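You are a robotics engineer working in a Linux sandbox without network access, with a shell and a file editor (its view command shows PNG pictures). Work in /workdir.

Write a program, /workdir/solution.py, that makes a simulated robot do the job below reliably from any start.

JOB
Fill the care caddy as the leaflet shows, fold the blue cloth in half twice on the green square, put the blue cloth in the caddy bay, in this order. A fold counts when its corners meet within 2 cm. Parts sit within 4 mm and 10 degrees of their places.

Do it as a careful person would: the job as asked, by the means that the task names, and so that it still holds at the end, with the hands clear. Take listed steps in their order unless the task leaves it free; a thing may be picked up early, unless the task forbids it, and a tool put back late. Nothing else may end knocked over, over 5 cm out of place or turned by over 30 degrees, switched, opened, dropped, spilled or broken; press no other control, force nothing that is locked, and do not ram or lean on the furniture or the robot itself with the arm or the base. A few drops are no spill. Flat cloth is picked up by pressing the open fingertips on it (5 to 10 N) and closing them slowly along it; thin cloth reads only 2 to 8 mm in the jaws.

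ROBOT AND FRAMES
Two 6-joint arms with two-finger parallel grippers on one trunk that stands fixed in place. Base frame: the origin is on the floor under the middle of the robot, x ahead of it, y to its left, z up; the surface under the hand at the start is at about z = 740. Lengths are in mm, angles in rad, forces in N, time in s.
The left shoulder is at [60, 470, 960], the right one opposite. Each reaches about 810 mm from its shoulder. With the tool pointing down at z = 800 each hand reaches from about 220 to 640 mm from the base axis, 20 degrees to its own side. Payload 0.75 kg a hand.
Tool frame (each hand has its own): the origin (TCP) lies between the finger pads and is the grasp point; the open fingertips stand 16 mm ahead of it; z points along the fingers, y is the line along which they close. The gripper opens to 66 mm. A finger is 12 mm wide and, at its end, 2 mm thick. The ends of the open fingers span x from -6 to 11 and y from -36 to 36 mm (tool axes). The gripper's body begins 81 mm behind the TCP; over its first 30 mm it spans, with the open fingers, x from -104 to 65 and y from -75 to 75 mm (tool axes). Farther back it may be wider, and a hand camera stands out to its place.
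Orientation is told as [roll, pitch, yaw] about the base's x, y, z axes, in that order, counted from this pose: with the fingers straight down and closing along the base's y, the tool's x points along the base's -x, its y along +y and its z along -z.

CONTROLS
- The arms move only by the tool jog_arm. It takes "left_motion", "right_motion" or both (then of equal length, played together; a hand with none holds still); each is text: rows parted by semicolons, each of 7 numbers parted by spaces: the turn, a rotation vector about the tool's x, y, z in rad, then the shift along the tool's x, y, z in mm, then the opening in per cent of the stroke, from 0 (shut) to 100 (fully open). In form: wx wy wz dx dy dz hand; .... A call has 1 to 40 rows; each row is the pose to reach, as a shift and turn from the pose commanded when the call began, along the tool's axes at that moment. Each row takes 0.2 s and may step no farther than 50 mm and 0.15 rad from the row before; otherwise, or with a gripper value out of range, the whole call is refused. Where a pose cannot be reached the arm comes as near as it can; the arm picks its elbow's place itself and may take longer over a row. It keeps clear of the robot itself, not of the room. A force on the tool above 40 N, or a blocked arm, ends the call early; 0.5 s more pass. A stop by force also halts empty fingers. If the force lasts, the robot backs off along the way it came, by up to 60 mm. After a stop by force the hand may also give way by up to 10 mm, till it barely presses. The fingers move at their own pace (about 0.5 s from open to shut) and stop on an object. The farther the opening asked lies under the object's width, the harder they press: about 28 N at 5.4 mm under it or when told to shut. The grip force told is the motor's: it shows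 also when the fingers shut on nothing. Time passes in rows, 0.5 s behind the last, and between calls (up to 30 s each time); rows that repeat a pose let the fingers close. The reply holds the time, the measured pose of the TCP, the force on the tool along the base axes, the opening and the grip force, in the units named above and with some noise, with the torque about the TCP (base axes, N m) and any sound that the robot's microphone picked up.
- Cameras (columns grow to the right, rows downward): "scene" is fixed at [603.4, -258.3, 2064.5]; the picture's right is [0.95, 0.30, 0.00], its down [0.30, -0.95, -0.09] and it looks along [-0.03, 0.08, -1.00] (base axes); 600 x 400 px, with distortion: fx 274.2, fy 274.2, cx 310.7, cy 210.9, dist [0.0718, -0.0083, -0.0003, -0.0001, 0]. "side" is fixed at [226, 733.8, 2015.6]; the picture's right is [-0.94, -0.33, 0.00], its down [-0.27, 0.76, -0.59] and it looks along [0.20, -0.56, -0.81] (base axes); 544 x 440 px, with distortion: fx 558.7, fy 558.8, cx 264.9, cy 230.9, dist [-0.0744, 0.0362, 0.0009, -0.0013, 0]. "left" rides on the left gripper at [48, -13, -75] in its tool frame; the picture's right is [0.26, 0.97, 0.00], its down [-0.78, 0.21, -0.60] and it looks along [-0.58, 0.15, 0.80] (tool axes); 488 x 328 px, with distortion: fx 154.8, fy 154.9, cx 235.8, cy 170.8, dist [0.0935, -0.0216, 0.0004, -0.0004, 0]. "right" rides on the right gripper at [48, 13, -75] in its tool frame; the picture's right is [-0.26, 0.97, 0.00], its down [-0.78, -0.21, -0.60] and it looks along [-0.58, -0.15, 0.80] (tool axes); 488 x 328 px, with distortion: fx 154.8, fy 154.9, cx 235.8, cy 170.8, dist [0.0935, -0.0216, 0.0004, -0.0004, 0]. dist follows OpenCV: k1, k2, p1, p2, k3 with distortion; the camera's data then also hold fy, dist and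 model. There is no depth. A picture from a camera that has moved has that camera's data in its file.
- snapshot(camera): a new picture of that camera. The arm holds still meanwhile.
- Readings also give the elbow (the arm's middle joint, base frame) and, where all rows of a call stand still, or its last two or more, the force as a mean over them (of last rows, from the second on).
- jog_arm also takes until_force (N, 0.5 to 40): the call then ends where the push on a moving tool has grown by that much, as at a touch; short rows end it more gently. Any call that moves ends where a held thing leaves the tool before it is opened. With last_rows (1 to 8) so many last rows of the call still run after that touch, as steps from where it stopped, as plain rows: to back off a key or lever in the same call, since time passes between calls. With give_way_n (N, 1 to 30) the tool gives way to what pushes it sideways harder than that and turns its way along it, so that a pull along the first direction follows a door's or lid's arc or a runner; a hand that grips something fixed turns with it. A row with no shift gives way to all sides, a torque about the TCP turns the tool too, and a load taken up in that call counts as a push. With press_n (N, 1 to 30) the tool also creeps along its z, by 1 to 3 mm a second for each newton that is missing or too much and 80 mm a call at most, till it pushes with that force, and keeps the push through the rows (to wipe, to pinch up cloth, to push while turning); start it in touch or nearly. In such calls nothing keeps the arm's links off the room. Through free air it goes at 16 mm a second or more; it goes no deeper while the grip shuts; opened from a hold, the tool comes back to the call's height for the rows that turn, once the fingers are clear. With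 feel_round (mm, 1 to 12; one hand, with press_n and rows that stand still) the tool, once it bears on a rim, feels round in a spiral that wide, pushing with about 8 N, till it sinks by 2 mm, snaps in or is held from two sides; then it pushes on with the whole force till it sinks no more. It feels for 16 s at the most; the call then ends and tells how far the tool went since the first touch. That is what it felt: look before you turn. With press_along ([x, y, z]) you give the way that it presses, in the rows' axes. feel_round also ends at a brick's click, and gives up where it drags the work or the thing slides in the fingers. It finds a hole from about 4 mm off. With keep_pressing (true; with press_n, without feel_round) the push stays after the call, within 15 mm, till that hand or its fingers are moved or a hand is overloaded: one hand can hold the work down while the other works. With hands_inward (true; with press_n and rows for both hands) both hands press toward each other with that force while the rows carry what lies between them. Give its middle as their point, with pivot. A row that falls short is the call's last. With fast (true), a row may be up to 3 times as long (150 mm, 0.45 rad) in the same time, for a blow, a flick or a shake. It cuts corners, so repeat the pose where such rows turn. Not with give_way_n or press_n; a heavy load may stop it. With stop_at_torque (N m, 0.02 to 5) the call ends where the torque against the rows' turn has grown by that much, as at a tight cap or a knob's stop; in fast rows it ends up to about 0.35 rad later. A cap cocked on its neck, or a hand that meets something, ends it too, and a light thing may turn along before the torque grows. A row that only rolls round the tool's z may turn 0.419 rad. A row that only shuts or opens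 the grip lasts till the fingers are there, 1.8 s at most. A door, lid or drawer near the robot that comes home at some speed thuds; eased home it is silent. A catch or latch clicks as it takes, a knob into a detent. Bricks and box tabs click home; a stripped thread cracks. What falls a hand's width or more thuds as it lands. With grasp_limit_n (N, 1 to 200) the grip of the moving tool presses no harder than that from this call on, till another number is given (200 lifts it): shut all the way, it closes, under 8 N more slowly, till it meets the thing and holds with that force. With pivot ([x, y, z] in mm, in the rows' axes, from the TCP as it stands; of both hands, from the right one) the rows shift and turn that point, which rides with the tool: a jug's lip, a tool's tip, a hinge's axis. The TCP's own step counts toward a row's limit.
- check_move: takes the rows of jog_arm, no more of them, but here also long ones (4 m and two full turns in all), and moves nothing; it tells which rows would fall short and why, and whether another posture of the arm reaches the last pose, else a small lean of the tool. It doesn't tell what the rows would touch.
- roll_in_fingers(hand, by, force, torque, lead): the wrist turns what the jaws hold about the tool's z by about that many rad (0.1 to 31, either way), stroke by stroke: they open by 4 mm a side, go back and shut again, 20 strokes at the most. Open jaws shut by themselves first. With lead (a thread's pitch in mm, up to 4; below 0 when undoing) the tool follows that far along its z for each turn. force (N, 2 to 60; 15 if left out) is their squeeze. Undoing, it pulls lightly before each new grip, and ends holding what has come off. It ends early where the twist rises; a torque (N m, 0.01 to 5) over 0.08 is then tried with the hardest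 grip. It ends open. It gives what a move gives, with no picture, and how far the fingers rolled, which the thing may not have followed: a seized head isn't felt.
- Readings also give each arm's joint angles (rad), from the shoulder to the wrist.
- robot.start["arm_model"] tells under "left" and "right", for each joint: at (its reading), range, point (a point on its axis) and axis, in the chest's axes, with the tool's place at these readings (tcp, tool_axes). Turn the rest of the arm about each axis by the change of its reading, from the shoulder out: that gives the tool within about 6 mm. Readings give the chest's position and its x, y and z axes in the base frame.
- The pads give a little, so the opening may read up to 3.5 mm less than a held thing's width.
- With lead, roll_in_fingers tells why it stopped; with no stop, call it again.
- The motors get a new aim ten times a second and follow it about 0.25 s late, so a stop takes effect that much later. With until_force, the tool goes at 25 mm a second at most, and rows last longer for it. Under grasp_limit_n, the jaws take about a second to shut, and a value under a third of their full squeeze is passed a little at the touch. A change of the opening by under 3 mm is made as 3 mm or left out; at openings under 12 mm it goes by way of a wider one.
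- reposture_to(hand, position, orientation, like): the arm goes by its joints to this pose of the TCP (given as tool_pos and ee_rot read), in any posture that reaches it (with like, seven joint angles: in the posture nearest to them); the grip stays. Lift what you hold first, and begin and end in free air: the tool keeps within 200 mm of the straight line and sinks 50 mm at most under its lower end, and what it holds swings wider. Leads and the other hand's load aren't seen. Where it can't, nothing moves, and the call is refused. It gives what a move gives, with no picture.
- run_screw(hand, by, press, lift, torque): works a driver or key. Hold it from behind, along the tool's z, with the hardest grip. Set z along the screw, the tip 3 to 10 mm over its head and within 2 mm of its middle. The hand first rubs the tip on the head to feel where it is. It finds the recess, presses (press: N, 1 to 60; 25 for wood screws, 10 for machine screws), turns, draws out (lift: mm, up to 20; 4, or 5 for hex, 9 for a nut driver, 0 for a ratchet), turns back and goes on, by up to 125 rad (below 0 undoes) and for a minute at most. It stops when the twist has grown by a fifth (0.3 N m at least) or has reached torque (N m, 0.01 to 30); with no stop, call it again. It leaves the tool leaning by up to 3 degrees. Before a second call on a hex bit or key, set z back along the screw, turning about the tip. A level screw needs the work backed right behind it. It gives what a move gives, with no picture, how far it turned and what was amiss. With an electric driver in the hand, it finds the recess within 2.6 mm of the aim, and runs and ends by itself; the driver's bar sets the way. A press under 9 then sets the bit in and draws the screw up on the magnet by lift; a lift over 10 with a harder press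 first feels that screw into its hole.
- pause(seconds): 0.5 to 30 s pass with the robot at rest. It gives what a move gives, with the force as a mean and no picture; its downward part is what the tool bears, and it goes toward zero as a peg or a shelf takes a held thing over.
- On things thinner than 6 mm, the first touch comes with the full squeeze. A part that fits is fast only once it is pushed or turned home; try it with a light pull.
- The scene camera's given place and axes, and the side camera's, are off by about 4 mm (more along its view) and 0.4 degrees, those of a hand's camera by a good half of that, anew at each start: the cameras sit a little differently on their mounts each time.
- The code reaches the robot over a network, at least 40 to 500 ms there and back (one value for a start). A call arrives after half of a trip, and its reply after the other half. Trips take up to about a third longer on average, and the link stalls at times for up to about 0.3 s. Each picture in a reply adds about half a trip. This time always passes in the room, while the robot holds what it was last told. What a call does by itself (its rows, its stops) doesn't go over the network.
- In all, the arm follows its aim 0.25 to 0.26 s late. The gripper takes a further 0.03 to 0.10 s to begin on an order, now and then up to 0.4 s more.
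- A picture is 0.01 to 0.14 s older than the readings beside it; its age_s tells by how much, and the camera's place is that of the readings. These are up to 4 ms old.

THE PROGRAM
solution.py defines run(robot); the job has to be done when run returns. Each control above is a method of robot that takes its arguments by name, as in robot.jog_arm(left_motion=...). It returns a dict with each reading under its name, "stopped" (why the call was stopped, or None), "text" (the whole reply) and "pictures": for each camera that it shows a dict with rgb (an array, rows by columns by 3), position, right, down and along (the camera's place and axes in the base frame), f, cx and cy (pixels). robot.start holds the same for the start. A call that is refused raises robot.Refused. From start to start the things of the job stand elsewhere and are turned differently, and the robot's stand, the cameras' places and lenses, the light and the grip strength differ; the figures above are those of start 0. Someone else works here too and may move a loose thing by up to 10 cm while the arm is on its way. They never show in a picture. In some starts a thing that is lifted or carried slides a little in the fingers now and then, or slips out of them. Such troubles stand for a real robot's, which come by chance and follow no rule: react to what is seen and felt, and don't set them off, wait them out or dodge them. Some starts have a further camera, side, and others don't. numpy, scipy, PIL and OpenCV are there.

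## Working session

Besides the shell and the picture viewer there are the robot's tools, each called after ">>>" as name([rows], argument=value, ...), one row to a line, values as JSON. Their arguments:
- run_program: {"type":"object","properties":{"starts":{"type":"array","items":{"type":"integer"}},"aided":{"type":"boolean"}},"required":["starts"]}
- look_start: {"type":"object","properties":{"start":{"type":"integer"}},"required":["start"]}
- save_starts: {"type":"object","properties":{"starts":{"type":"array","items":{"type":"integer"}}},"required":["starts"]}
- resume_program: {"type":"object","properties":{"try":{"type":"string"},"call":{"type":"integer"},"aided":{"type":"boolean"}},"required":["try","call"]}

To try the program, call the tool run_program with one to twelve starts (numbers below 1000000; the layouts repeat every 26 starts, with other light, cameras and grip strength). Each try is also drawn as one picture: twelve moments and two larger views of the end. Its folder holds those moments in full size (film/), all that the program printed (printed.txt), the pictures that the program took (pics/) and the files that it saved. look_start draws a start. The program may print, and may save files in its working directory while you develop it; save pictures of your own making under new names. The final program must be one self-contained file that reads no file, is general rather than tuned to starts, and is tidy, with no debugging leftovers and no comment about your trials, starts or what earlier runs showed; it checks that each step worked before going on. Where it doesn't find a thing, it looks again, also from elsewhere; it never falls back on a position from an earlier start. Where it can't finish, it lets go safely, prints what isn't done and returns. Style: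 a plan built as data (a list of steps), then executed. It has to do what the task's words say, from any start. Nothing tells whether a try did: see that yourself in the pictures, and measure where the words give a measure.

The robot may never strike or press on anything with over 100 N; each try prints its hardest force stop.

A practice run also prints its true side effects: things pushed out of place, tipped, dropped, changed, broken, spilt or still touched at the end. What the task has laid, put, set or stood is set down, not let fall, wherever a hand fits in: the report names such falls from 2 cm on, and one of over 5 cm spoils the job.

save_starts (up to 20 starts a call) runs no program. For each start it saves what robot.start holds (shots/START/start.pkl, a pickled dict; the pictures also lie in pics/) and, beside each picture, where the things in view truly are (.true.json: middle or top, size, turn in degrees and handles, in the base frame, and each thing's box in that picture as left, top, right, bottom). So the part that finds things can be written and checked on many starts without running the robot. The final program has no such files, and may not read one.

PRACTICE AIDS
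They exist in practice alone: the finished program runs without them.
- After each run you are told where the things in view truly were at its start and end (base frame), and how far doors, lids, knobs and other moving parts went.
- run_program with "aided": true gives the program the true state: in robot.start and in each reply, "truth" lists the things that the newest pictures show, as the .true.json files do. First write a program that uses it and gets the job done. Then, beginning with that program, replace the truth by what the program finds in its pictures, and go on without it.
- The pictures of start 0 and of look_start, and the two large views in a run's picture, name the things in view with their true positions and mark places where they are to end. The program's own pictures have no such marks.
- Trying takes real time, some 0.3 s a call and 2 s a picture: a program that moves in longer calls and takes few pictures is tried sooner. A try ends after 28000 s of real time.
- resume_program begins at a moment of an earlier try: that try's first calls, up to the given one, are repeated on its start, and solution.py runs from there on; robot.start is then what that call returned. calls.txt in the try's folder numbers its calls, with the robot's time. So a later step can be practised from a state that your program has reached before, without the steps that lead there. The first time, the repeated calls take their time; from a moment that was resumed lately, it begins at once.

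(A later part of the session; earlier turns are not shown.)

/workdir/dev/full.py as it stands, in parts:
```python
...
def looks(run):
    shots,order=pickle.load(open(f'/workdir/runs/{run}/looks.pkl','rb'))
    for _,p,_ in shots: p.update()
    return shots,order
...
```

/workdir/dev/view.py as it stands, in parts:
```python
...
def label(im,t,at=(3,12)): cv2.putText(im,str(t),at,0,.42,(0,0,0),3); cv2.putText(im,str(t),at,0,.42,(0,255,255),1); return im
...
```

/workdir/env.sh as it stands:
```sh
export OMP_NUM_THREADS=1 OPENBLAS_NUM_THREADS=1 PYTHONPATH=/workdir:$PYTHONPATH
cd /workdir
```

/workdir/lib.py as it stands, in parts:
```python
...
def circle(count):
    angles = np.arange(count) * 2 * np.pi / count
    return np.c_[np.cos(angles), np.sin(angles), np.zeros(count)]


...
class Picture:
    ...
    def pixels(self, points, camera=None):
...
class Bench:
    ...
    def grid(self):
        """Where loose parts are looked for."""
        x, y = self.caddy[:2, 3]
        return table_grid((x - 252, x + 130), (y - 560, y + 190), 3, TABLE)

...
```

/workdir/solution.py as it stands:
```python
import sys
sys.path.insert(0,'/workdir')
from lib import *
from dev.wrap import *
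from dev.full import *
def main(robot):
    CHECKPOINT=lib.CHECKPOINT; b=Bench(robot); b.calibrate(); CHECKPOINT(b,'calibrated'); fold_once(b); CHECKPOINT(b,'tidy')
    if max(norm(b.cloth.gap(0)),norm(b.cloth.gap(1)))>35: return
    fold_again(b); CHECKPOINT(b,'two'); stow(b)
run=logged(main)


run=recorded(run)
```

>>> run_program(starts=[53], aided=true)

```text
start 53: the program ran to its end; ended at 275 s after 107 calls; force stops 0; side effects: none; picture: runs/099_start53/film.png
truly, at the start (base frame, mm): grease tub middle [318.0, 281.0, 764.0], turned 23.0 degrees; oil bottle middle [314.0, 113.0, 785.0], turned -151.0 degrees; red nozzle brush middle [277.0, -146.0, 793.0], turned -61.0 degrees; yellow nozzle brush middle [325.0, -76.0, 793.0], turned -124.0 degrees; purple nozzle brush middle [327.0, 33.0, 793.0], turned -76.0 degrees; grease tub lid middle [275.0, 195.0, 746.0], turned 81.0 degrees; oil bottle cap middle [294.0, -17.0, 749.0], turned 88.0 degrees; blue cloth middle [452.0, -188.0, 741.0], its own corners [[265.0, -106.0, 741.0], [363.0, -365.0, 741.0], [630.0, -271.0, 741.0], [529.0, -8.0, 743.0]], 100% lying open; green square top [527.0, -515.0, 740.0], turned 90.0 degrees; caddy bay top [462.0, 100.0, 744.0], turned 90.0 degrees; care caddy middle [462.0, 155.0, 750.0], turned -90.0 degrees
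truly, at the end (base frame, mm): grease tub middle [318.0, 281.0, 764.0], turned 23.0 degrees; oil bottle middle [314.0, 113.0, 785.0], turned -151.0 degrees; red nozzle brush middle [260.0, 9.0, 750.0], turned 69.0 degrees; yellow nozzle brush middle [350.0, 34.0, 750.0], turned 14.0 degrees; purple nozzle brush middle [322.0, 90.0, 750.0], turned 146.0 degrees; grease tub lid middle [275.0, 195.0, 746.0], turned 81.0 degrees; oil bottle cap middle [302.0, 20.0, 749.0], turned 106.0 degrees; blue cloth middle [430.0, 62.0, 755.0], its own corners [[398.0, -8.0, 779.0], [411.0, -4.0, 768.0], [383.0, -12.0, 768.0], [408.0, -18.0, 781.0]], 27% lying open; green square top [527.0, -515.0, 740.0], turned 90.0 degrees; caddy bay top [462.0, 100.0, 744.0], turned 90.0 degrees; care caddy middle [462.0, 155.0, 750.0], turned -90.0 degrees; fuse carton middle [512.0, 713.0, 750.0], turned -96.0 degrees; filter cartridge middle [602.0, 718.0, 750.0], turned -90.0 degrees
truly, parts that move: white spares box right front ear turns from 90 (shut) to 0 (open) degrees: -0 at the start, -0 to -0 on the way, -0 at the end
the corners of the first fold do not meet
Traceback (most recent call last):
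  File "/workdir/dev/wrap.py", line 35, in g
  File "/workdir/dev/full.py", line 44, in run
  File "solution.py", line 9, in main
  File "/workdir/lib.py", line 2034, in stow
lib.Trouble: the cloth does not lie in the middle of the bay
```

```bash
cd /workdir; grep -v "^      \|calibrat" runs/099_start53/full.txt | cut -c1-220
```

```text
  R open 0.58 err [[6,-3],[3,-3],[5,-2],[0,1]] top 5.0
  R open 0.75 err [[3,-7],[1,-1],[-1,-2],[3,1]] top 3.0
   far corner 0.71 [-0.3  0.4  0. ]
   pinch width 1.8
  r track 0.21 prior [-16,-7] err [[-16,-7],[-2,-1]]
  r track 0.36 prior [-15,-7] err [[-15,-2],[-2,2]]
  r track 0.17 prior [0,-2] err [[0,-2],[-4,2]]
  R strip true A [6,-1] B [-30,8] seen [4,-3] [-31,9] err [[-3,-4],[-1,-2],[0,-7],[0,-2]] DC 282 top 35 [75,99,127,129,130,128,125] yaw 4
== checkpoint 75 one
the corners of the first fold do not meet
== checkpoint 75 tidy
   pinch width 2.5
  r place 0.50 err [-6,-4] in hand AD [[4,-4,12],[4,-7,12]]
  r place 0.44 err [-5,-2] in hand AD [[5,-4,12],[7,-6,11]]
  r place 0.00 err [-5,-2] in hand AD [[4,-6,12],[6,-7,11]]
   stack [ 360.6 -523.1] 45 [146. 162.] 0.88
  R stack spread 31/31 DCAB [[3,0,9],[15,-4,1],[-1,-10,12],[-15,4,1]] top 45 open 0.3 from bay [-102,-625]
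== checkpoint 93 two
   pinch width 5.3
== checkpoint 104 dragged
   stack [433.5  68.6] 63 [163.3 143.8] 0.82
  R stack spread 29/29 DCAB [[1,0,39],[14,4,28],[11,-10,41],[-14,-4,28]] top 42 open 0.27 from bay [-24,-41]
Traceback (most recent call last):
  File "/workdir/dev/wrap.py", line 35, in g
    try: f(r)
  File "/workdir/dev/full.py", line 44, in run
    try: f(robot)
  File "solution.py", line 9, in main
    fold_again(b); CHECKPOINT(b,'two'); stow(b)
  File "/workdir/lib.py", line 2034, in stow
    raise Trouble("the cloth does not lie in the middle of the bay")
lib.Trouble: the cloth does not lie in the middle of the bay
 calls 107 wall 391 cpu 11
```

View /workdir/runs/099_start53/film.png

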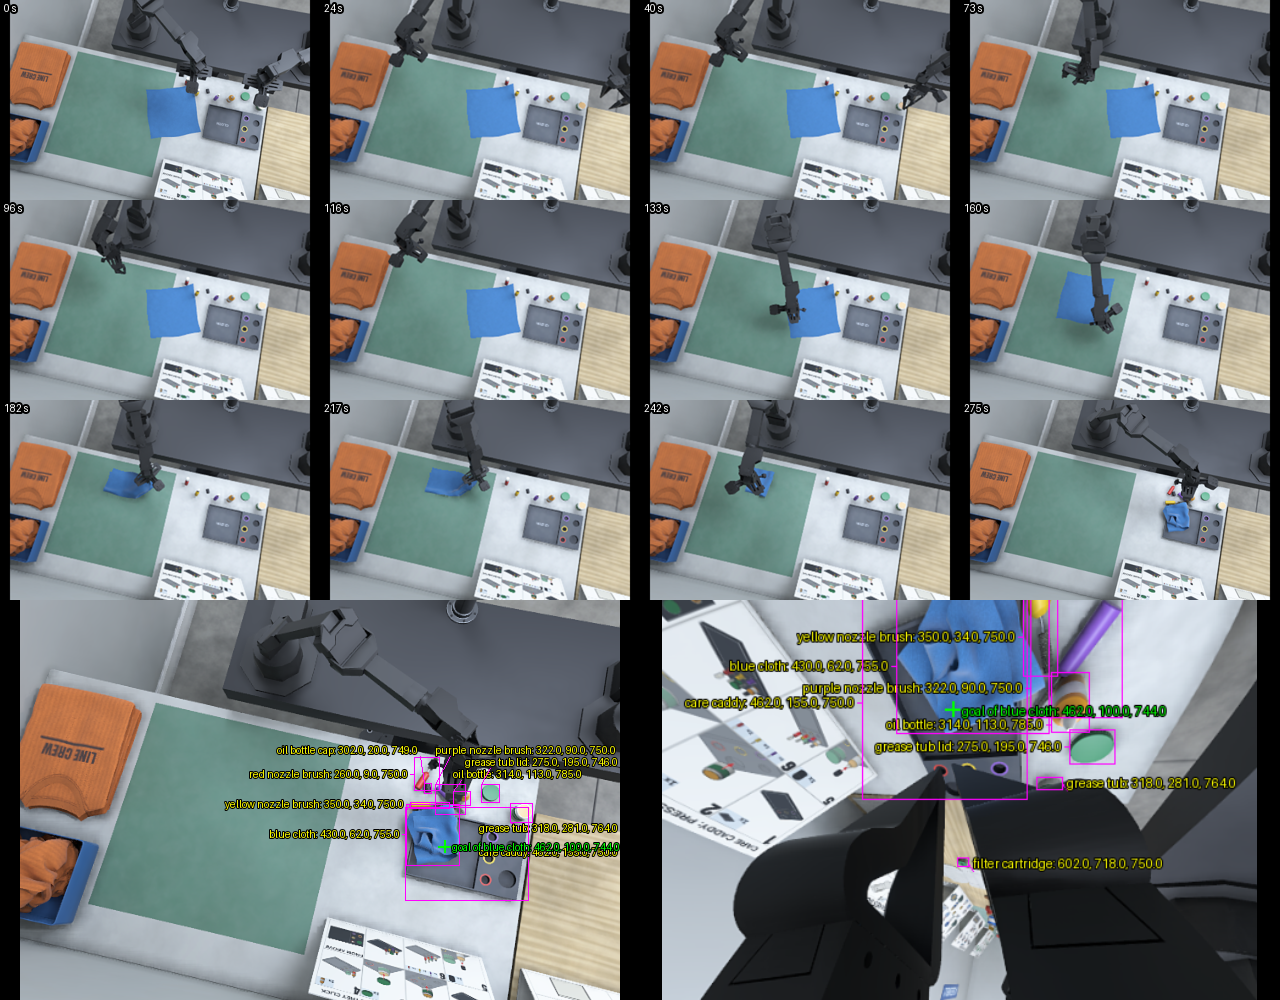

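```bash
cd /workdir; . ./env.sh; cat > /tmp/v1.py <<'E'
from dev.full import *
import sys
shots,order=looks(sys.argv[1]); ims=[]
for n,p,t in shots:
    if int(sys.argv[2])<=n<=int(sys.argv[3]):
        im=np.ascontiguousarray(p.raw[...,::-1])
        for q in t['own_corners']: cv2.circle(im,tuple(p.pixels(np.array(q)).round().astype(int)),3,(0,0,255),1)
        ims.append(label(np.ascontiguousarray(im[::-1,::-1]),str(n)))
grid(ims,3)
E
python /tmp/v1.py 099_start53 55 93
```

```text
(no output)
```

View /workdir/v/a.png

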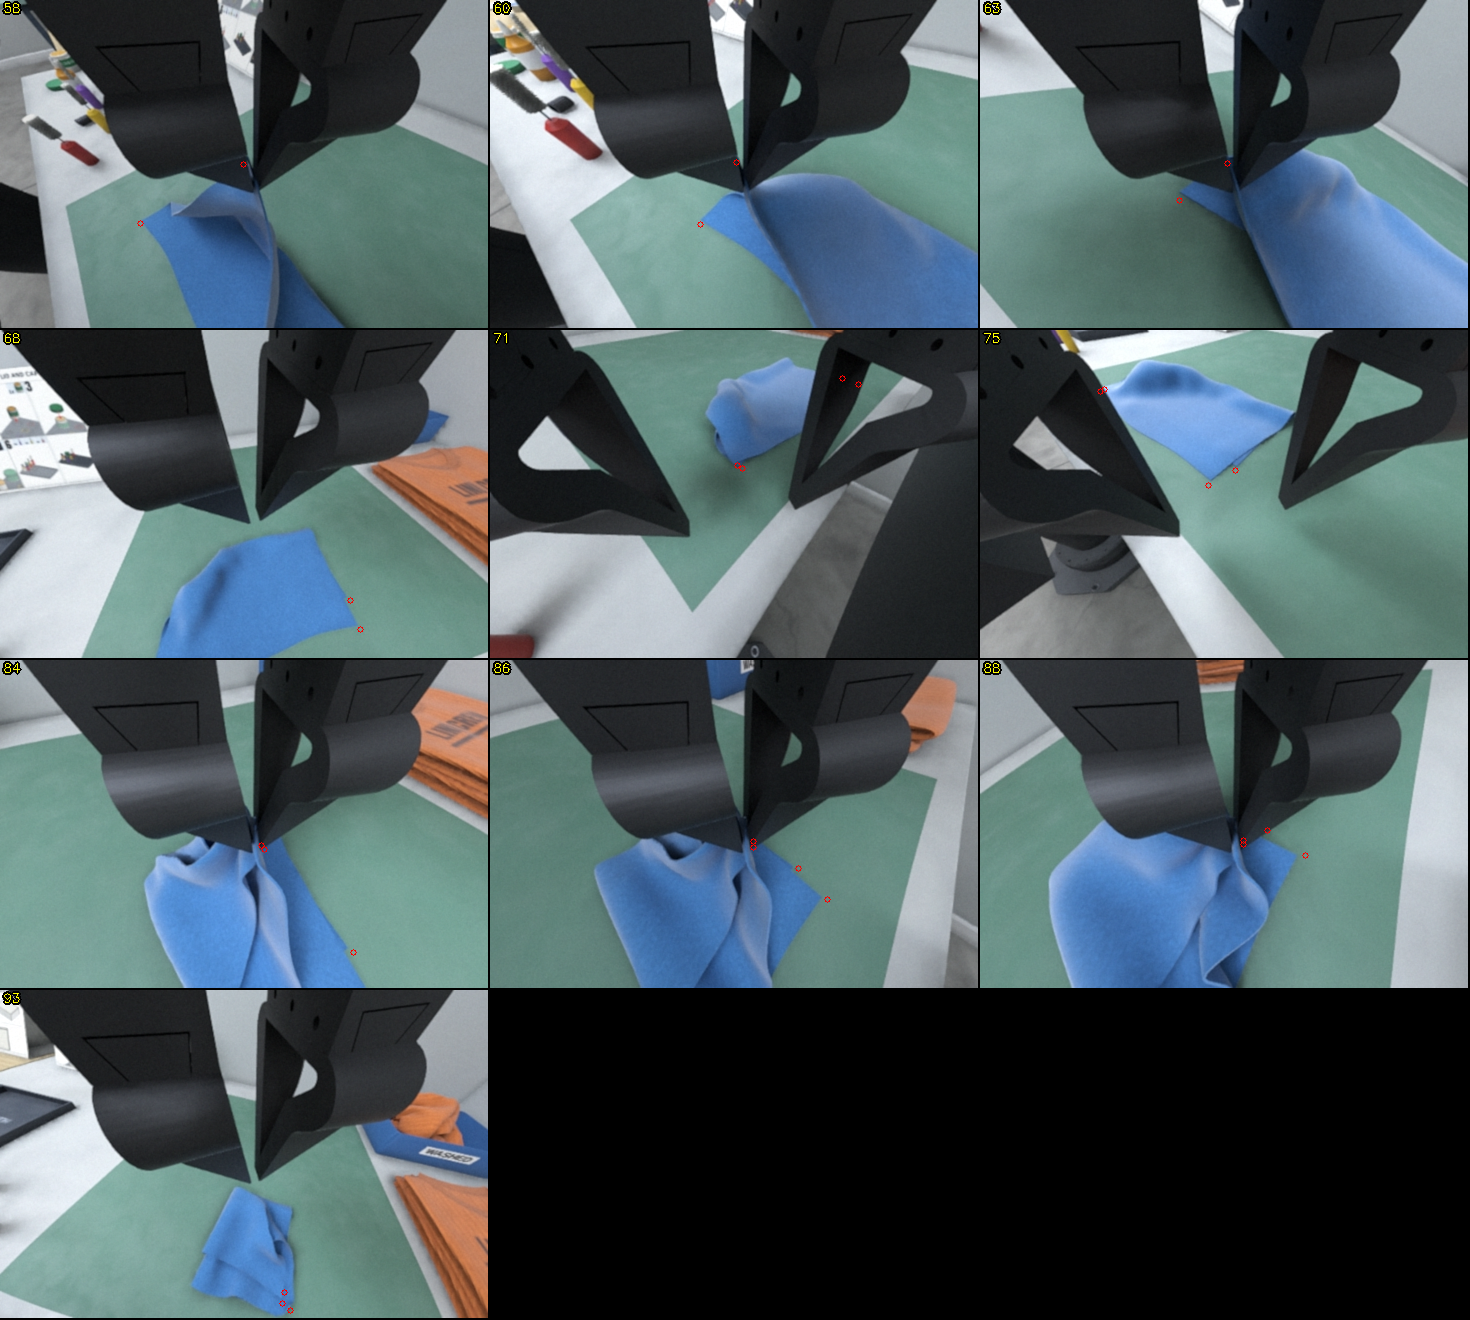

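```bash
cd /workdir; grep -l "mid\|quarter\|side=" exp/*.py | tr '\n' ' '; echo; ls runs | sed 's/_start.*//' | uniq -c | awk '{printf "%s:%s ",$2,$1}'; echo; for r in $(ls -d runs/0[4-8]* | sed 's/_start.*//' | uniq); do d=$(ls -d ${r}_* | head -1); echo "$(basename $d) $(ls $d | grep -v "^ck_\|film\|pics\|calls\|printed\|log.pkl\|full.txt" | tr '\n' ' ') $(grep -v "^ \|^==\|^calib\|^calls" $d/full.txt 2>/dev/null| head -1 | cut -c1-90)"; done
```

```text
exp/b5.py exp/bag1.py exp/cloth1.py exp/cloth10.py exp/cloth2.py exp/hang1.py exp/hang2.py 
003:1 004:4 005:1 006:3 007:3 008:3 009:1 010:1 011:1 012:1 013:1 014:1 015:1 016:1 017:1 018:1 019:1 020:1 021:1 022:1 023:1 024:1 025:1 026:1 027:1 028:1 029:1 030:1 031:1 032:1 033:1 034:1 035:1 036:1 037:4 038:1 039:12 040:2 041:3 042:1 043:12 044:9 045:1 046:1 047:1 048:10 049:1 050:1 051:1 052:6 053:6 054:10 055:1 056:1 057:1 058:1 059:1 060:1 061:1 062:1 063:1 064:1 065:1 066:1 067:1 068:1 069:1 070:1 071:1 072:1 073:1 074:1 075:1 076:1 077:1 078:12 079:12 080:1 081:1 082:1 083:1 084:1 085:1 086:1 087:1 088:1 089:1 090:1 091:1 092:1 093:1 094:12 095:12 096:12 097:1 098:1 099:1 
040_start24 shots.png solution.py  
041_start24 shots.png solution.py  
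042_start8 solution.py  TRUE [ 1.  -1.2] foot [759.0, 867.0] tilt 2 [563.0, 155.0, 750.0]
043_start0 shots.png solution.py  tub 2/0/0 lid 2/0/0 bot 1/0/0 cap 1/0/0 red 1/0/0 yel 1/0/0 pur 0/0/0
044_start1 shots.pkl shots.png solution.py  H 3 [[17, -21], [31, -9]] 35.0
045_start5 shots.pkl shots.png solution.py  10.770329614269007
046_start24 shots.pkl shots.png solution.py  54.817880294662984
047_start5 shots.pkl solution.py  Traceback (most recent call last):
048_start1 shots.pkl shots.png solution.py  ONE 3 [[28, -2], [-29, 12]] 41.0
049_start7 shots.pkl shots.png solution.py  
050_start24 shots.pkl shots.png solution.py  
051_start5 shots.pkl shots.png solution.py  
052_start1 shots.pkl shots.png solution.py  cBh [53, 4, 6] in 35 w 2.8 bottom [58, -25, 3] [52, -32] [50, -39] held [1, -2, 4] tip [20
053_start1 shots.pkl shots.png solution.py  ONE back 20 [[17, -5], [3, -1]] 17.0
054_start18 shots.pkl shots.png solution.py  one in 31 2.0 [[15, -9], [-9, -2]] 36.0
055_start34 shots.pkl shots.png solution.py  A [18, 5, 3] w 2.7 held [-1, 1, 1] at [36, 39, 65] bottom [6, 3, 1] [-3, 4] tip [32, 24, 1
056_start83 shots.pkl shots.png solution.py  A [32, 7, 3] w 2.0 held [-1, 2, 1] at [37, 37, 67] bottom [-9, -5, 1] [-31, -3] tip [44, 2
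057_start85 shots.pkl shots.png solution.py  B [22, -9, 2] w 2.0 held [-3, 1, 0] at [36, 37, 65] bottom [1, -5, 1] [-2, -2] tip [29, 22
058_start5 shots.pkl solution.py  h w 6.5 slack -1142 tip [-2, 0, 3]
059_start7 shots.pkl shots.png solution.py  h w 2.1 slack 29 tip [0, 3, 0]
060_start24 shots.pkl shots.png solution.py  before [[10, -2], [-8, 5]] 19.0 [[0, 141, 1], [-8, -135, 2], [130, -147, 19], [142, 132, 3
061_start31 shots.pkl shots.png solution.py  before [[3, -11], [-4, -7]] 27.0 [[-4, -148, 3], [138, -148, 11], [137, 116, 18], [0, 141,
062_start31 shots.pkl shots.png solution.py  b1 before spread 9/14 z [14, 6, 2, 1] top 23 open 0.28 [[-1, 5, 14], [0, -4, 6], [-4, -2, 
063_start24 shots.pkl shots.png solution.py  b1 before spread 36/45 z [30, 23, 2, 1] top 64 open 0.27 [[16, -7, 30], [13, -2, 23], [-16
064_start5 shots.pkl shots.png solution.py  0 tip [136, -28, 51] A [132, -19, 64] B [283, -141, 1] E [269, -37, 5] F [283, -141, 1] bo
065_start7 shots.pkl shots.png solution.py  tip [10, 132, 75] A [13, 131, 3] B [16, -89, 3] E [34, 135, 6] F [105, -142, 4] bottom [-2
066_start5 shots.pkl shots.png solution.py  slack 27.568997298457152
067_start7 shots.pkl shots.png solution.py  slack 20 2.4
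068_start5 shots.pkl shots.png solution.py  slack 26 2.3
069_start5 shots.pkl shots.png solution.py  A tip [5, 131, 145] A [-5, 131, 1] B [-21, -9, 1] E [133, 128, 14] F [87, -139, 7] bottom 
070_start7 shots.pkl shots.png solution.py  A tip [61, 27, 145] A [91, 83, 6] B [276, -117, 1] E [120, 131, 14] F [276, -117, 1] botto
071_start5 shots.pkl shots.png solution.py  A tip [40, 129, 143] A [36, 130, 0] B [84, -139, 2] E [148, 142, 1] F [158, -138, 7] botto
072_start7 shots.pkl shots.png solution.py  A tip [23, 120, 144] A [20, 117, 3] B [138, -127, 3] E [142, 133, 1] F [141, -148, 3] bott
073_start7 shots.pkl shots.png solution.py  slack 24 2.5
074_start7 shots.pkl shots.png solution.py  M3 A [32, 2] B [-2, 13] top 32 crease [106, 122, 138, 144, 144, 144, 140] drift [-2, 8] 3
075_start7 shots.pkl shots.png solution.py  M4 A [14, -11] B [-26, 52] top 36 crease [142, 140, 140, 146, 140, 130, 122] drift [-2, 9]
076_start5 shots.pkl shots.png solution.py  M3 A [25, -2] B [2, 8] top 17 crease [146, 142, 142, 146, 146, 144, 138] drift [-2, 9] 4
077_start5 shots.pkl shots.png solution.py  M4 A [20, -1] B [0, 6] top 17 crease [142, 142, 144, 146, 144, 142, 136] drift [-2, 22] -1
078_start1 shots.pkl shots.png solution.py  
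079_start1 shots.pkl shots.png solution.py  
080_start34 shots.pkl shots.png solution.py  tip [107, 45, 5] [122, 45, 2] [-2.7  1.3  4.5] [-10.1   1.3   5.3] gaps {'A': array([-4,  
081_start34 shots.pkl shots.png solution.py  
082_start34 shots.pkl shots.png solution.py  
083_start34 shots.pkl shots.png solution.py  
084_start34 shots.pkl shots.png solution.py  
085_start34 shots.pkl shots.png solution.py  
086_start34 shots.pkl shots.png solution.py  
087_start34 shots.pkl shots.png solution.py  
088_start34 shots.pkl shots.png solution.py  
089_start34 shots.pkl shots.png solution.py  
```

```bash
cd /workdir; for r in 064 065 066 067 068 069 070 071 072 073 074 075 076 077; do d=$(ls -d runs/${r}_*); echo "== $d"; tail -n +5 $d/solution.py | grep -v "^$\|^run=\|^from" | cut -c1-330 | head -9;  grep -v "^ \|^==\|^calib\|^calls" $d/full.txt | cut -c1-170 | tail -4; done 2>/dev/null | head -150
```

```text
== runs/064_start5
def main(s):
    watch(s,s.centre); f=take_A(s,M1)
    W=[M1[0],(M1[0]+M1[1])/2,*M1[1:5],[190,35,95,160,0],M1[4],M1[5],M1[6]]
    for k,w in enumerate(W): stroke(s,[w],f); both(s,str(k),scene=False); print(k,state1(s))
6 tip [182, 40, 94] A [187, 51, 108] B [-9, -70, 19] E [198, 50, 77] F [122, -141, 6] bottom [10, 23] -5 w282
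7 tip [135, 21, 167] A [142, 31, 181] B [-20, -89, 18] E [143, 32, 165] F [123, -140, 5] bottom [10, 23] -5 w282
8 tip [45, 108, 67] A [53, 118, 81] B [-16, -81, 18] E [132, 50, 15] F [123, -141, 5] bottom [9, 23] -5 w282
9 tip [28, 121, 18] A [36, 132, 32] B [-18, -83, 1] E [110, 82, 7] F [122, -145, 9] bottom [2, 24] -2 w282
== runs/065_start7
def main(s):
    watch(s,s.centre)
    if s.start==7:
        W=[[190,60,50,215,0],[120,-10,45,215,0],[40,-90,30,215,0],[100,-30,120,215,0],[60,60,170,190,0],[-10,-10,120,190,0],[0,60,110,160,0],[60,70,130,150,0],[10,125,60,140,0],[13,124,17,130,15]]; f=take_A(s,W)
    else:
        W=np.array([[190,60,50,215,0],[120,-10,45,215,0],[40,-90,30,215,0],*M1[1:]]); W[:,1]*=-1; W[:,3]=360-W[:,3]; W[-1,4]=0
        c=s.name(); A,D,B,C=s.order; inw=flat(c[D]-c[B]); fr=s.frame1(c); s.o0=fr[0]; ws=[np.r_[c[B]+34*inw,bearing(inw),-2]]
        for w in W: ws.append(world(fr,w,ws[-1][3]))
        f,sl=s.flip_for(ws); print('slack',sl); s.take(c[B],inw,f); s.at=ws[0]
tip [10, 132, 75] A [13, 131, 3] B [16, -89, 3] E [34, 135, 6] F [105, -142, 4] bottom [-2, 17] 3 w281 792.0
== runs/066_start5
def main(s):
    watch(s,s.centre)
    if s.start==7:
        W=[[190,60,50,215,0],[120,-10,45,215,0],[40,-90,30,215,0],[100,-30,120,215,0],[60,60,170,190,0],[-10,-10,120,190,0],[0,60,110,160,0],[60,70,130,150,0],[10,125,60,140,0],[13,124,17,130,15]]; f=take_A(s,W)
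    else:
        W=np.array([[190,60,50,215,0],[120,-10,45,215,0],[40,-90,30,215,0],*M1[1:]]); W[:,1]*=-1; W[:,3]=360-W[:,3]; W[-1,4]=0
        c=s.name(); A,D,B,C=s.order; inw=flat(c[D]-c[B]); fr=s.frame1(c); s.o0=fr[0]; ws=[np.r_[c[B]+34*inw,bearing(inw),-2]]
        for w in W: ws.append(world(fr,w,ws[-1][3]))
        f,sl=s.flip_for(ws); print('slack',sl); s.take(c[B],inw,f); s.at=ws[0]
slack 27.568997298457152
tip [16, -122, 76] A [20, 95, 3] B [-3, -120, 9] E [126, 128, 21] F [124, -144, 20] bottom [20, -32] 5 w282 778.0
== runs/067_start7
def main(s):
    watch(s,s.centre)
    W={7:[[190,0,60],[100,0,90],[10,0,80],[-60,0,50],[-100,0,30],[-50,0,70],[10,0,70],[25,0,17]],
       5:[[220,0,90],[140,0,170],[60,0,200],[-20,0,150],[-70,0,60],[-20,0,40],[25,0,17]]}[s.start]
    W=[[*w,180,0] for w in W]; f=take_edge(s,W)
    for k,w in enumerate(W): stroke(s,[w],f); both(s,str(k),scene=False); print(' ',k,state1(s))
    s.let_go(); rise(s.R); both(s,'end',scene=False); print(state1(s),s.truth['top_z'])
slack 20 2.4
tip [27, -1, 152] A [29, 33, 3] B [41, -43, 3] E [88, 133, 1] F [86, -141, 5] bottom [-43, 2] -0 w281 776.0
== runs/068_start5
def main(s):
    watch(s,s.centre)
    W={7:[[190,0,60],[100,0,90],[10,0,80],[-60,0,50],[-100,0,30],[-50,0,70],[10,0,70],[25,0,17]],
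       5:[[220,0,90],[140,0,170],[60,0,200],[-20,0,150],[-70,0,60],[-20,0,40],[25,0,17]]}[s.start]
    W=[[*w,180,0] for w in W]; f=take_edge(s,W)
    for k,w in enumerate(W): stroke(s,[w],f); both(s,str(k),scene=False); print(' ',k,state1(s))
    s.let_go(); rise(s.R); both(s,'end',scene=False); print(state1(s),s.truth['top_z'])
slack 26 2.3
tip [23, 1, 155] A [-44, -1, 2] B [-33, 34, 12] E [53, 133, 1] F [48, -133, 16] bottom [14, -1] 4 w282 787.0
== runs/069_start5
def main(s):
    watch(s,s.centre); c=s.name(); A,D,B,C=s.order; s.o0=s.frame1(c)[0]
    def to_inside(n):
        c=s.known(); fr=s.frame1(c); k,j=(A,B) if n=='A' else (B,A); e=bearing((c[j]-c[k])@np.array(fr[1:]).T); return e+(45 if n=='A' else -45)
    if s.start==5:
        grasp(s,'A',225,[[137,-31,50,205,0],[-25,-28,84,195,0],[-8,38,122,170,0],[70,90,160,150,0],[150,115,130,140,0],[190,120,70,140,0],[120,118,118,140,0],[60,118,90,140,0],[16,122,17,135,15]])
        grasp(s,'B',to_inside('B'),[[30,-110,55,50,0],[17,-123,15,45,-10]],.7)
    else:
        grasp(s,'A',225,[[170,85,50,215,0],[75,35,20,200,10]])
A tip [5, 131, 145] A [-5, 131, 1] B [-21, -9, 1] E [133, 128, 14] F [87, -139, 7] bottom [16, 29] -0 w281 41.0
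B tip [11, -126, 144] A [-18, 92, 1] B [-4, -113, 1] E [123, 129, 1] F [122, -146, 4] bottom [12, 28] -1 w273 32.0
== runs/070_start7
def main(s):
    watch(s,s.centre); c=s.name(); A,D,B,C=s.order; s.o0=s.frame1(c)[0]
    def to_inside(n):
        c=s.known(); fr=s.frame1(c); k,j=(A,B) if n=='A' else (B,A); e=bearing((c[j]-c[k])@np.array(fr[1:]).T); return e+(45 if n=='A' else -45)
    if s.start==5:
        grasp(s,'A',225,[[137,-31,50,205,0],[-25,-28,84,195,0],[-8,38,122,170,0],[70,90,160,150,0],[150,115,130,140,0],[190,120,70,140,0],[120,118,118,140,0],[60,118,90,140,0],[16,122,17,135,15]])
        grasp(s,'B',to_inside('B'),[[30,-110,55,50,0],[17,-123,15,45,-10]],.7)
    else:
        grasp(s,'A',225,[[170,85,50,215,0],[75,35,20,200,10]])
A tip [61, 27, 145] A [91, 83, 6] B [276, -117, 1] E [120, 131, 14] F [276, -117, 1] bottom [6, 8] -0 w282 27.0
B tip [23, -81, 144] A [129, 52, 5] B [10, -78, 6] E [119, 129, 16] F [126, -142, 23] bottom [4, 11] -12 w281 37.0
A tip [7, 112, 140] A [18, 118, 33] B [-24, -52, 3] E [20, 136, 21] F [107, -49, 6] bottom [107, 137] -13 w221 42.0
B tip [-15, -49, 144] A [18, 115, 33] B [-24, -56, 9] E [19, 133, 21] F [108, -47, 22] bottom [106, 24] 4 w224 43.0
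== runs/071_start5
def main(s):
    watch(s,s.centre); c=s.name(); A,D,B,C=s.order; s.o0=s.frame1(c)[0]
    def to_inside(n):
        c=s.known(); fr=s.frame1(c); k,j=(A,B) if n=='A' else (B,A); e=bearing((c[j]-c[k])@np.array(fr[1:]).T); return e+45
    if s.start==5:
        grasp(s,'A',225,[[225,116,85,205,0],[140,116,122,180,0],[58,116,88,155,0],[18,122,17,135,15]])
    else:
        grasp(s,'A',225,[[180,60,70,205,0],[100,40,100,190,0],[40,80,80,160,0],[18,122,17,135,15]])
    grasp(s,'B',to_inside('B'),[[160,-65,70,205,0],[90,-105,95,215,0],[45,-118,70,225,0],[18,-122,17,225,15]])
A tip [40, 129, 143] A [36, 130, 0] B [84, -139, 2] E [148, 142, 1] F [158, -138, 7] bottom [-29, -14] 37 w276 32.0
B tip [59, -124, 142] A [37, 101, 3] B [44, -118, 19] E [142, 59, 1] F [111, -127, 20] bottom [42, 64] 106 w265 56.0
== runs/072_start7
def main(s):
    watch(s,s.centre); c=s.name(); A,D,B,C=s.order; s.o0=s.frame1(c)[0]
    def to_inside(n):
        c=s.known(); fr=s.frame1(c); k,j=(A,B) if n=='A' else (B,A); e=bearing((c[j]-c[k])@np.array(fr[1:]).T); return e+45
    if s.start==5:
        grasp(s,'A',225,[[225,116,85,205,0],[140,116,122,180,0],[58,116,88,155,0],[18,122,17,135,15]])
    else:
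        grasp(s,'A',225,[[180,60,70,205,0],[100,40,100,190,0],[40,80,80,160,0],[18,122,17,135,15]])
    grasp(s,'B',to_inside('B'),[[160,-65,70,205,0],[90,-105,95,215,0],[45,-118,70,225,0],[18,-122,17,225,15]])
A tip [23, 120, 144] A [20, 117, 3] B [138, -127, 3] E [142, 133, 1] F [141, -148, 3] bottom [-14, 16] 9 w281 27.0
B tip [13, -125, 138] A [6, 91, 3] B [40, -122, 10] E [123, 50, 1] F [49, -140, 5] bottom [98, -14] 55 w242 53.0
== runs/073_start7
def P(W): return [[*w,180,0] for w in W]
V=[([[225,0,75]],[[135,0,135],[25,0,50],[22,0,35]]),
   ([[225,0,75],[150,0,115]],[[30,0,55],[20,0,35]]),
   ([[245,0,25]],[[120,0,75],[5,0,50],[20,0,30]]),
   ([[252,0,15]],[[200,0,140],[60,0,150],[15,0,35]]),
   ([[225,0,75]],[[100,0,140],[-20,0,80],[22,0,35]]),
   ([[225,0,75],[150,0,115],[90,0,100],[20,0,35]],[])]
def main(s):
    watch(s,s.centre); f=take_edge(s,P([[140,0,120],[20,0,20]])); both(s,'held',scene=False); print(short1(s)); fr0=s.frame1(s.known())
2 tip [28, -2, 39] A [107, -127, 7] B [110, 119, 6] drift [24, 0] 2 top 56
3 tip [208, -7, 37] A [206, -123, 1] B [228, 99, 1] drift [24, 0] 3 top 54
4 tip [24, 1, 36] A [65, -127, 5] B [72, 110, 3] drift [30, 1] 2 top 53
5 tip [22, 0, 36] A [103, -133, 10] B [102, 129, 5] drift [30, 0] 3 top 53
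== runs/074_start7
head=[[137,-31,50,205,0],[-30,-28,84,195,0],[-8,38,122,170,0]]
tail=[[130,65,115,145,0],[110,92,85,140,0],[60,112,70,140,0],[16,123,17,135,15]]
V={'M3':head+[[60,25,155,160,0],[120,20,160,150,0]]+tail,
   'M4':head+[[-4,120,24,140,0],[133,21,169,150,0]]+tail}
def main(s):
    n=list(V)[variant(74)%len(V)]; fold_with(s,V[n],n)
M3 A [32, 2] B [-2, 13] top 32 crease [106, 122, 138, 144, 144, 144, 140] drift [-2, 8] 3
== runs/075_start7
head=[[137,-31,50,205,0],[-30,-28,84,195,0],[-8,38,122,170,0]]
tail=[[130,65,115,145,0],[110,92,85,140,0],[60,112,70,140,0],[16,123,17,135,15]]
V={'M3':head+[[60,25,155,160,0],[120,20,160,150,0]]+tail,
   'M4':head+[[-4,120,24,140,0],[133,21,169,150,0]]+tail}
def main(s):
    n=list(V)[variant(74)%len(V)]; fold_with(s,V[n],n)
M4 A [14, -11] B [-26, 52] top 36 crease [142, 140, 140, 146, 140, 130, 122] drift [-2, 9] 4
== runs/076_start5
head=[[137,-31,50,205,0],[-30,-28,84,195,0],[-8,38,122,170,0]]
tail=[[130,65,115,145,0],[110,92,85,140,0],[60,112,70,140,0],[16,123,17,135,15]]
V={'M3':head+[[60,25,155,160,0],[120,20,160,150,0]]+tail,
   'M4':head+[[-4,120,24,140,0],[133,21,169,150,0]]+tail}
def main(s):
    n=list(V)[variant(74)%len(V)]; fold_with(s,V[n],n)
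M3 A [25, -2] B [2, 8] top 17 crease [146, 142, 142, 146, 146, 144, 138] drift [-2, 9] 4
== runs/077_start5
head=[[137,-31,50,205,0],[-30,-28,84,195,0],[-8,38,122,170,0]]
tail=[[130,65,115,145,0],[110,92,85,140,0],[60,112,70,140,0],[16,123,17,135,15]]
V={'M3':head+[[60,25,155,160,0],[120,20,160,150,0]]+tail,
   'M4':head+[[-4,120,24,140,0],[133,21,169,150,0]]+tail}
def main(s):
    n=list(V)[variant(74)%len(V)]; fold_with(s,V[n],n)
M4 A [20, -1] B [0, 6] top 17 crease [142, 142, 144, 146, 144, 142, 136] drift [-2, 22] -1
```

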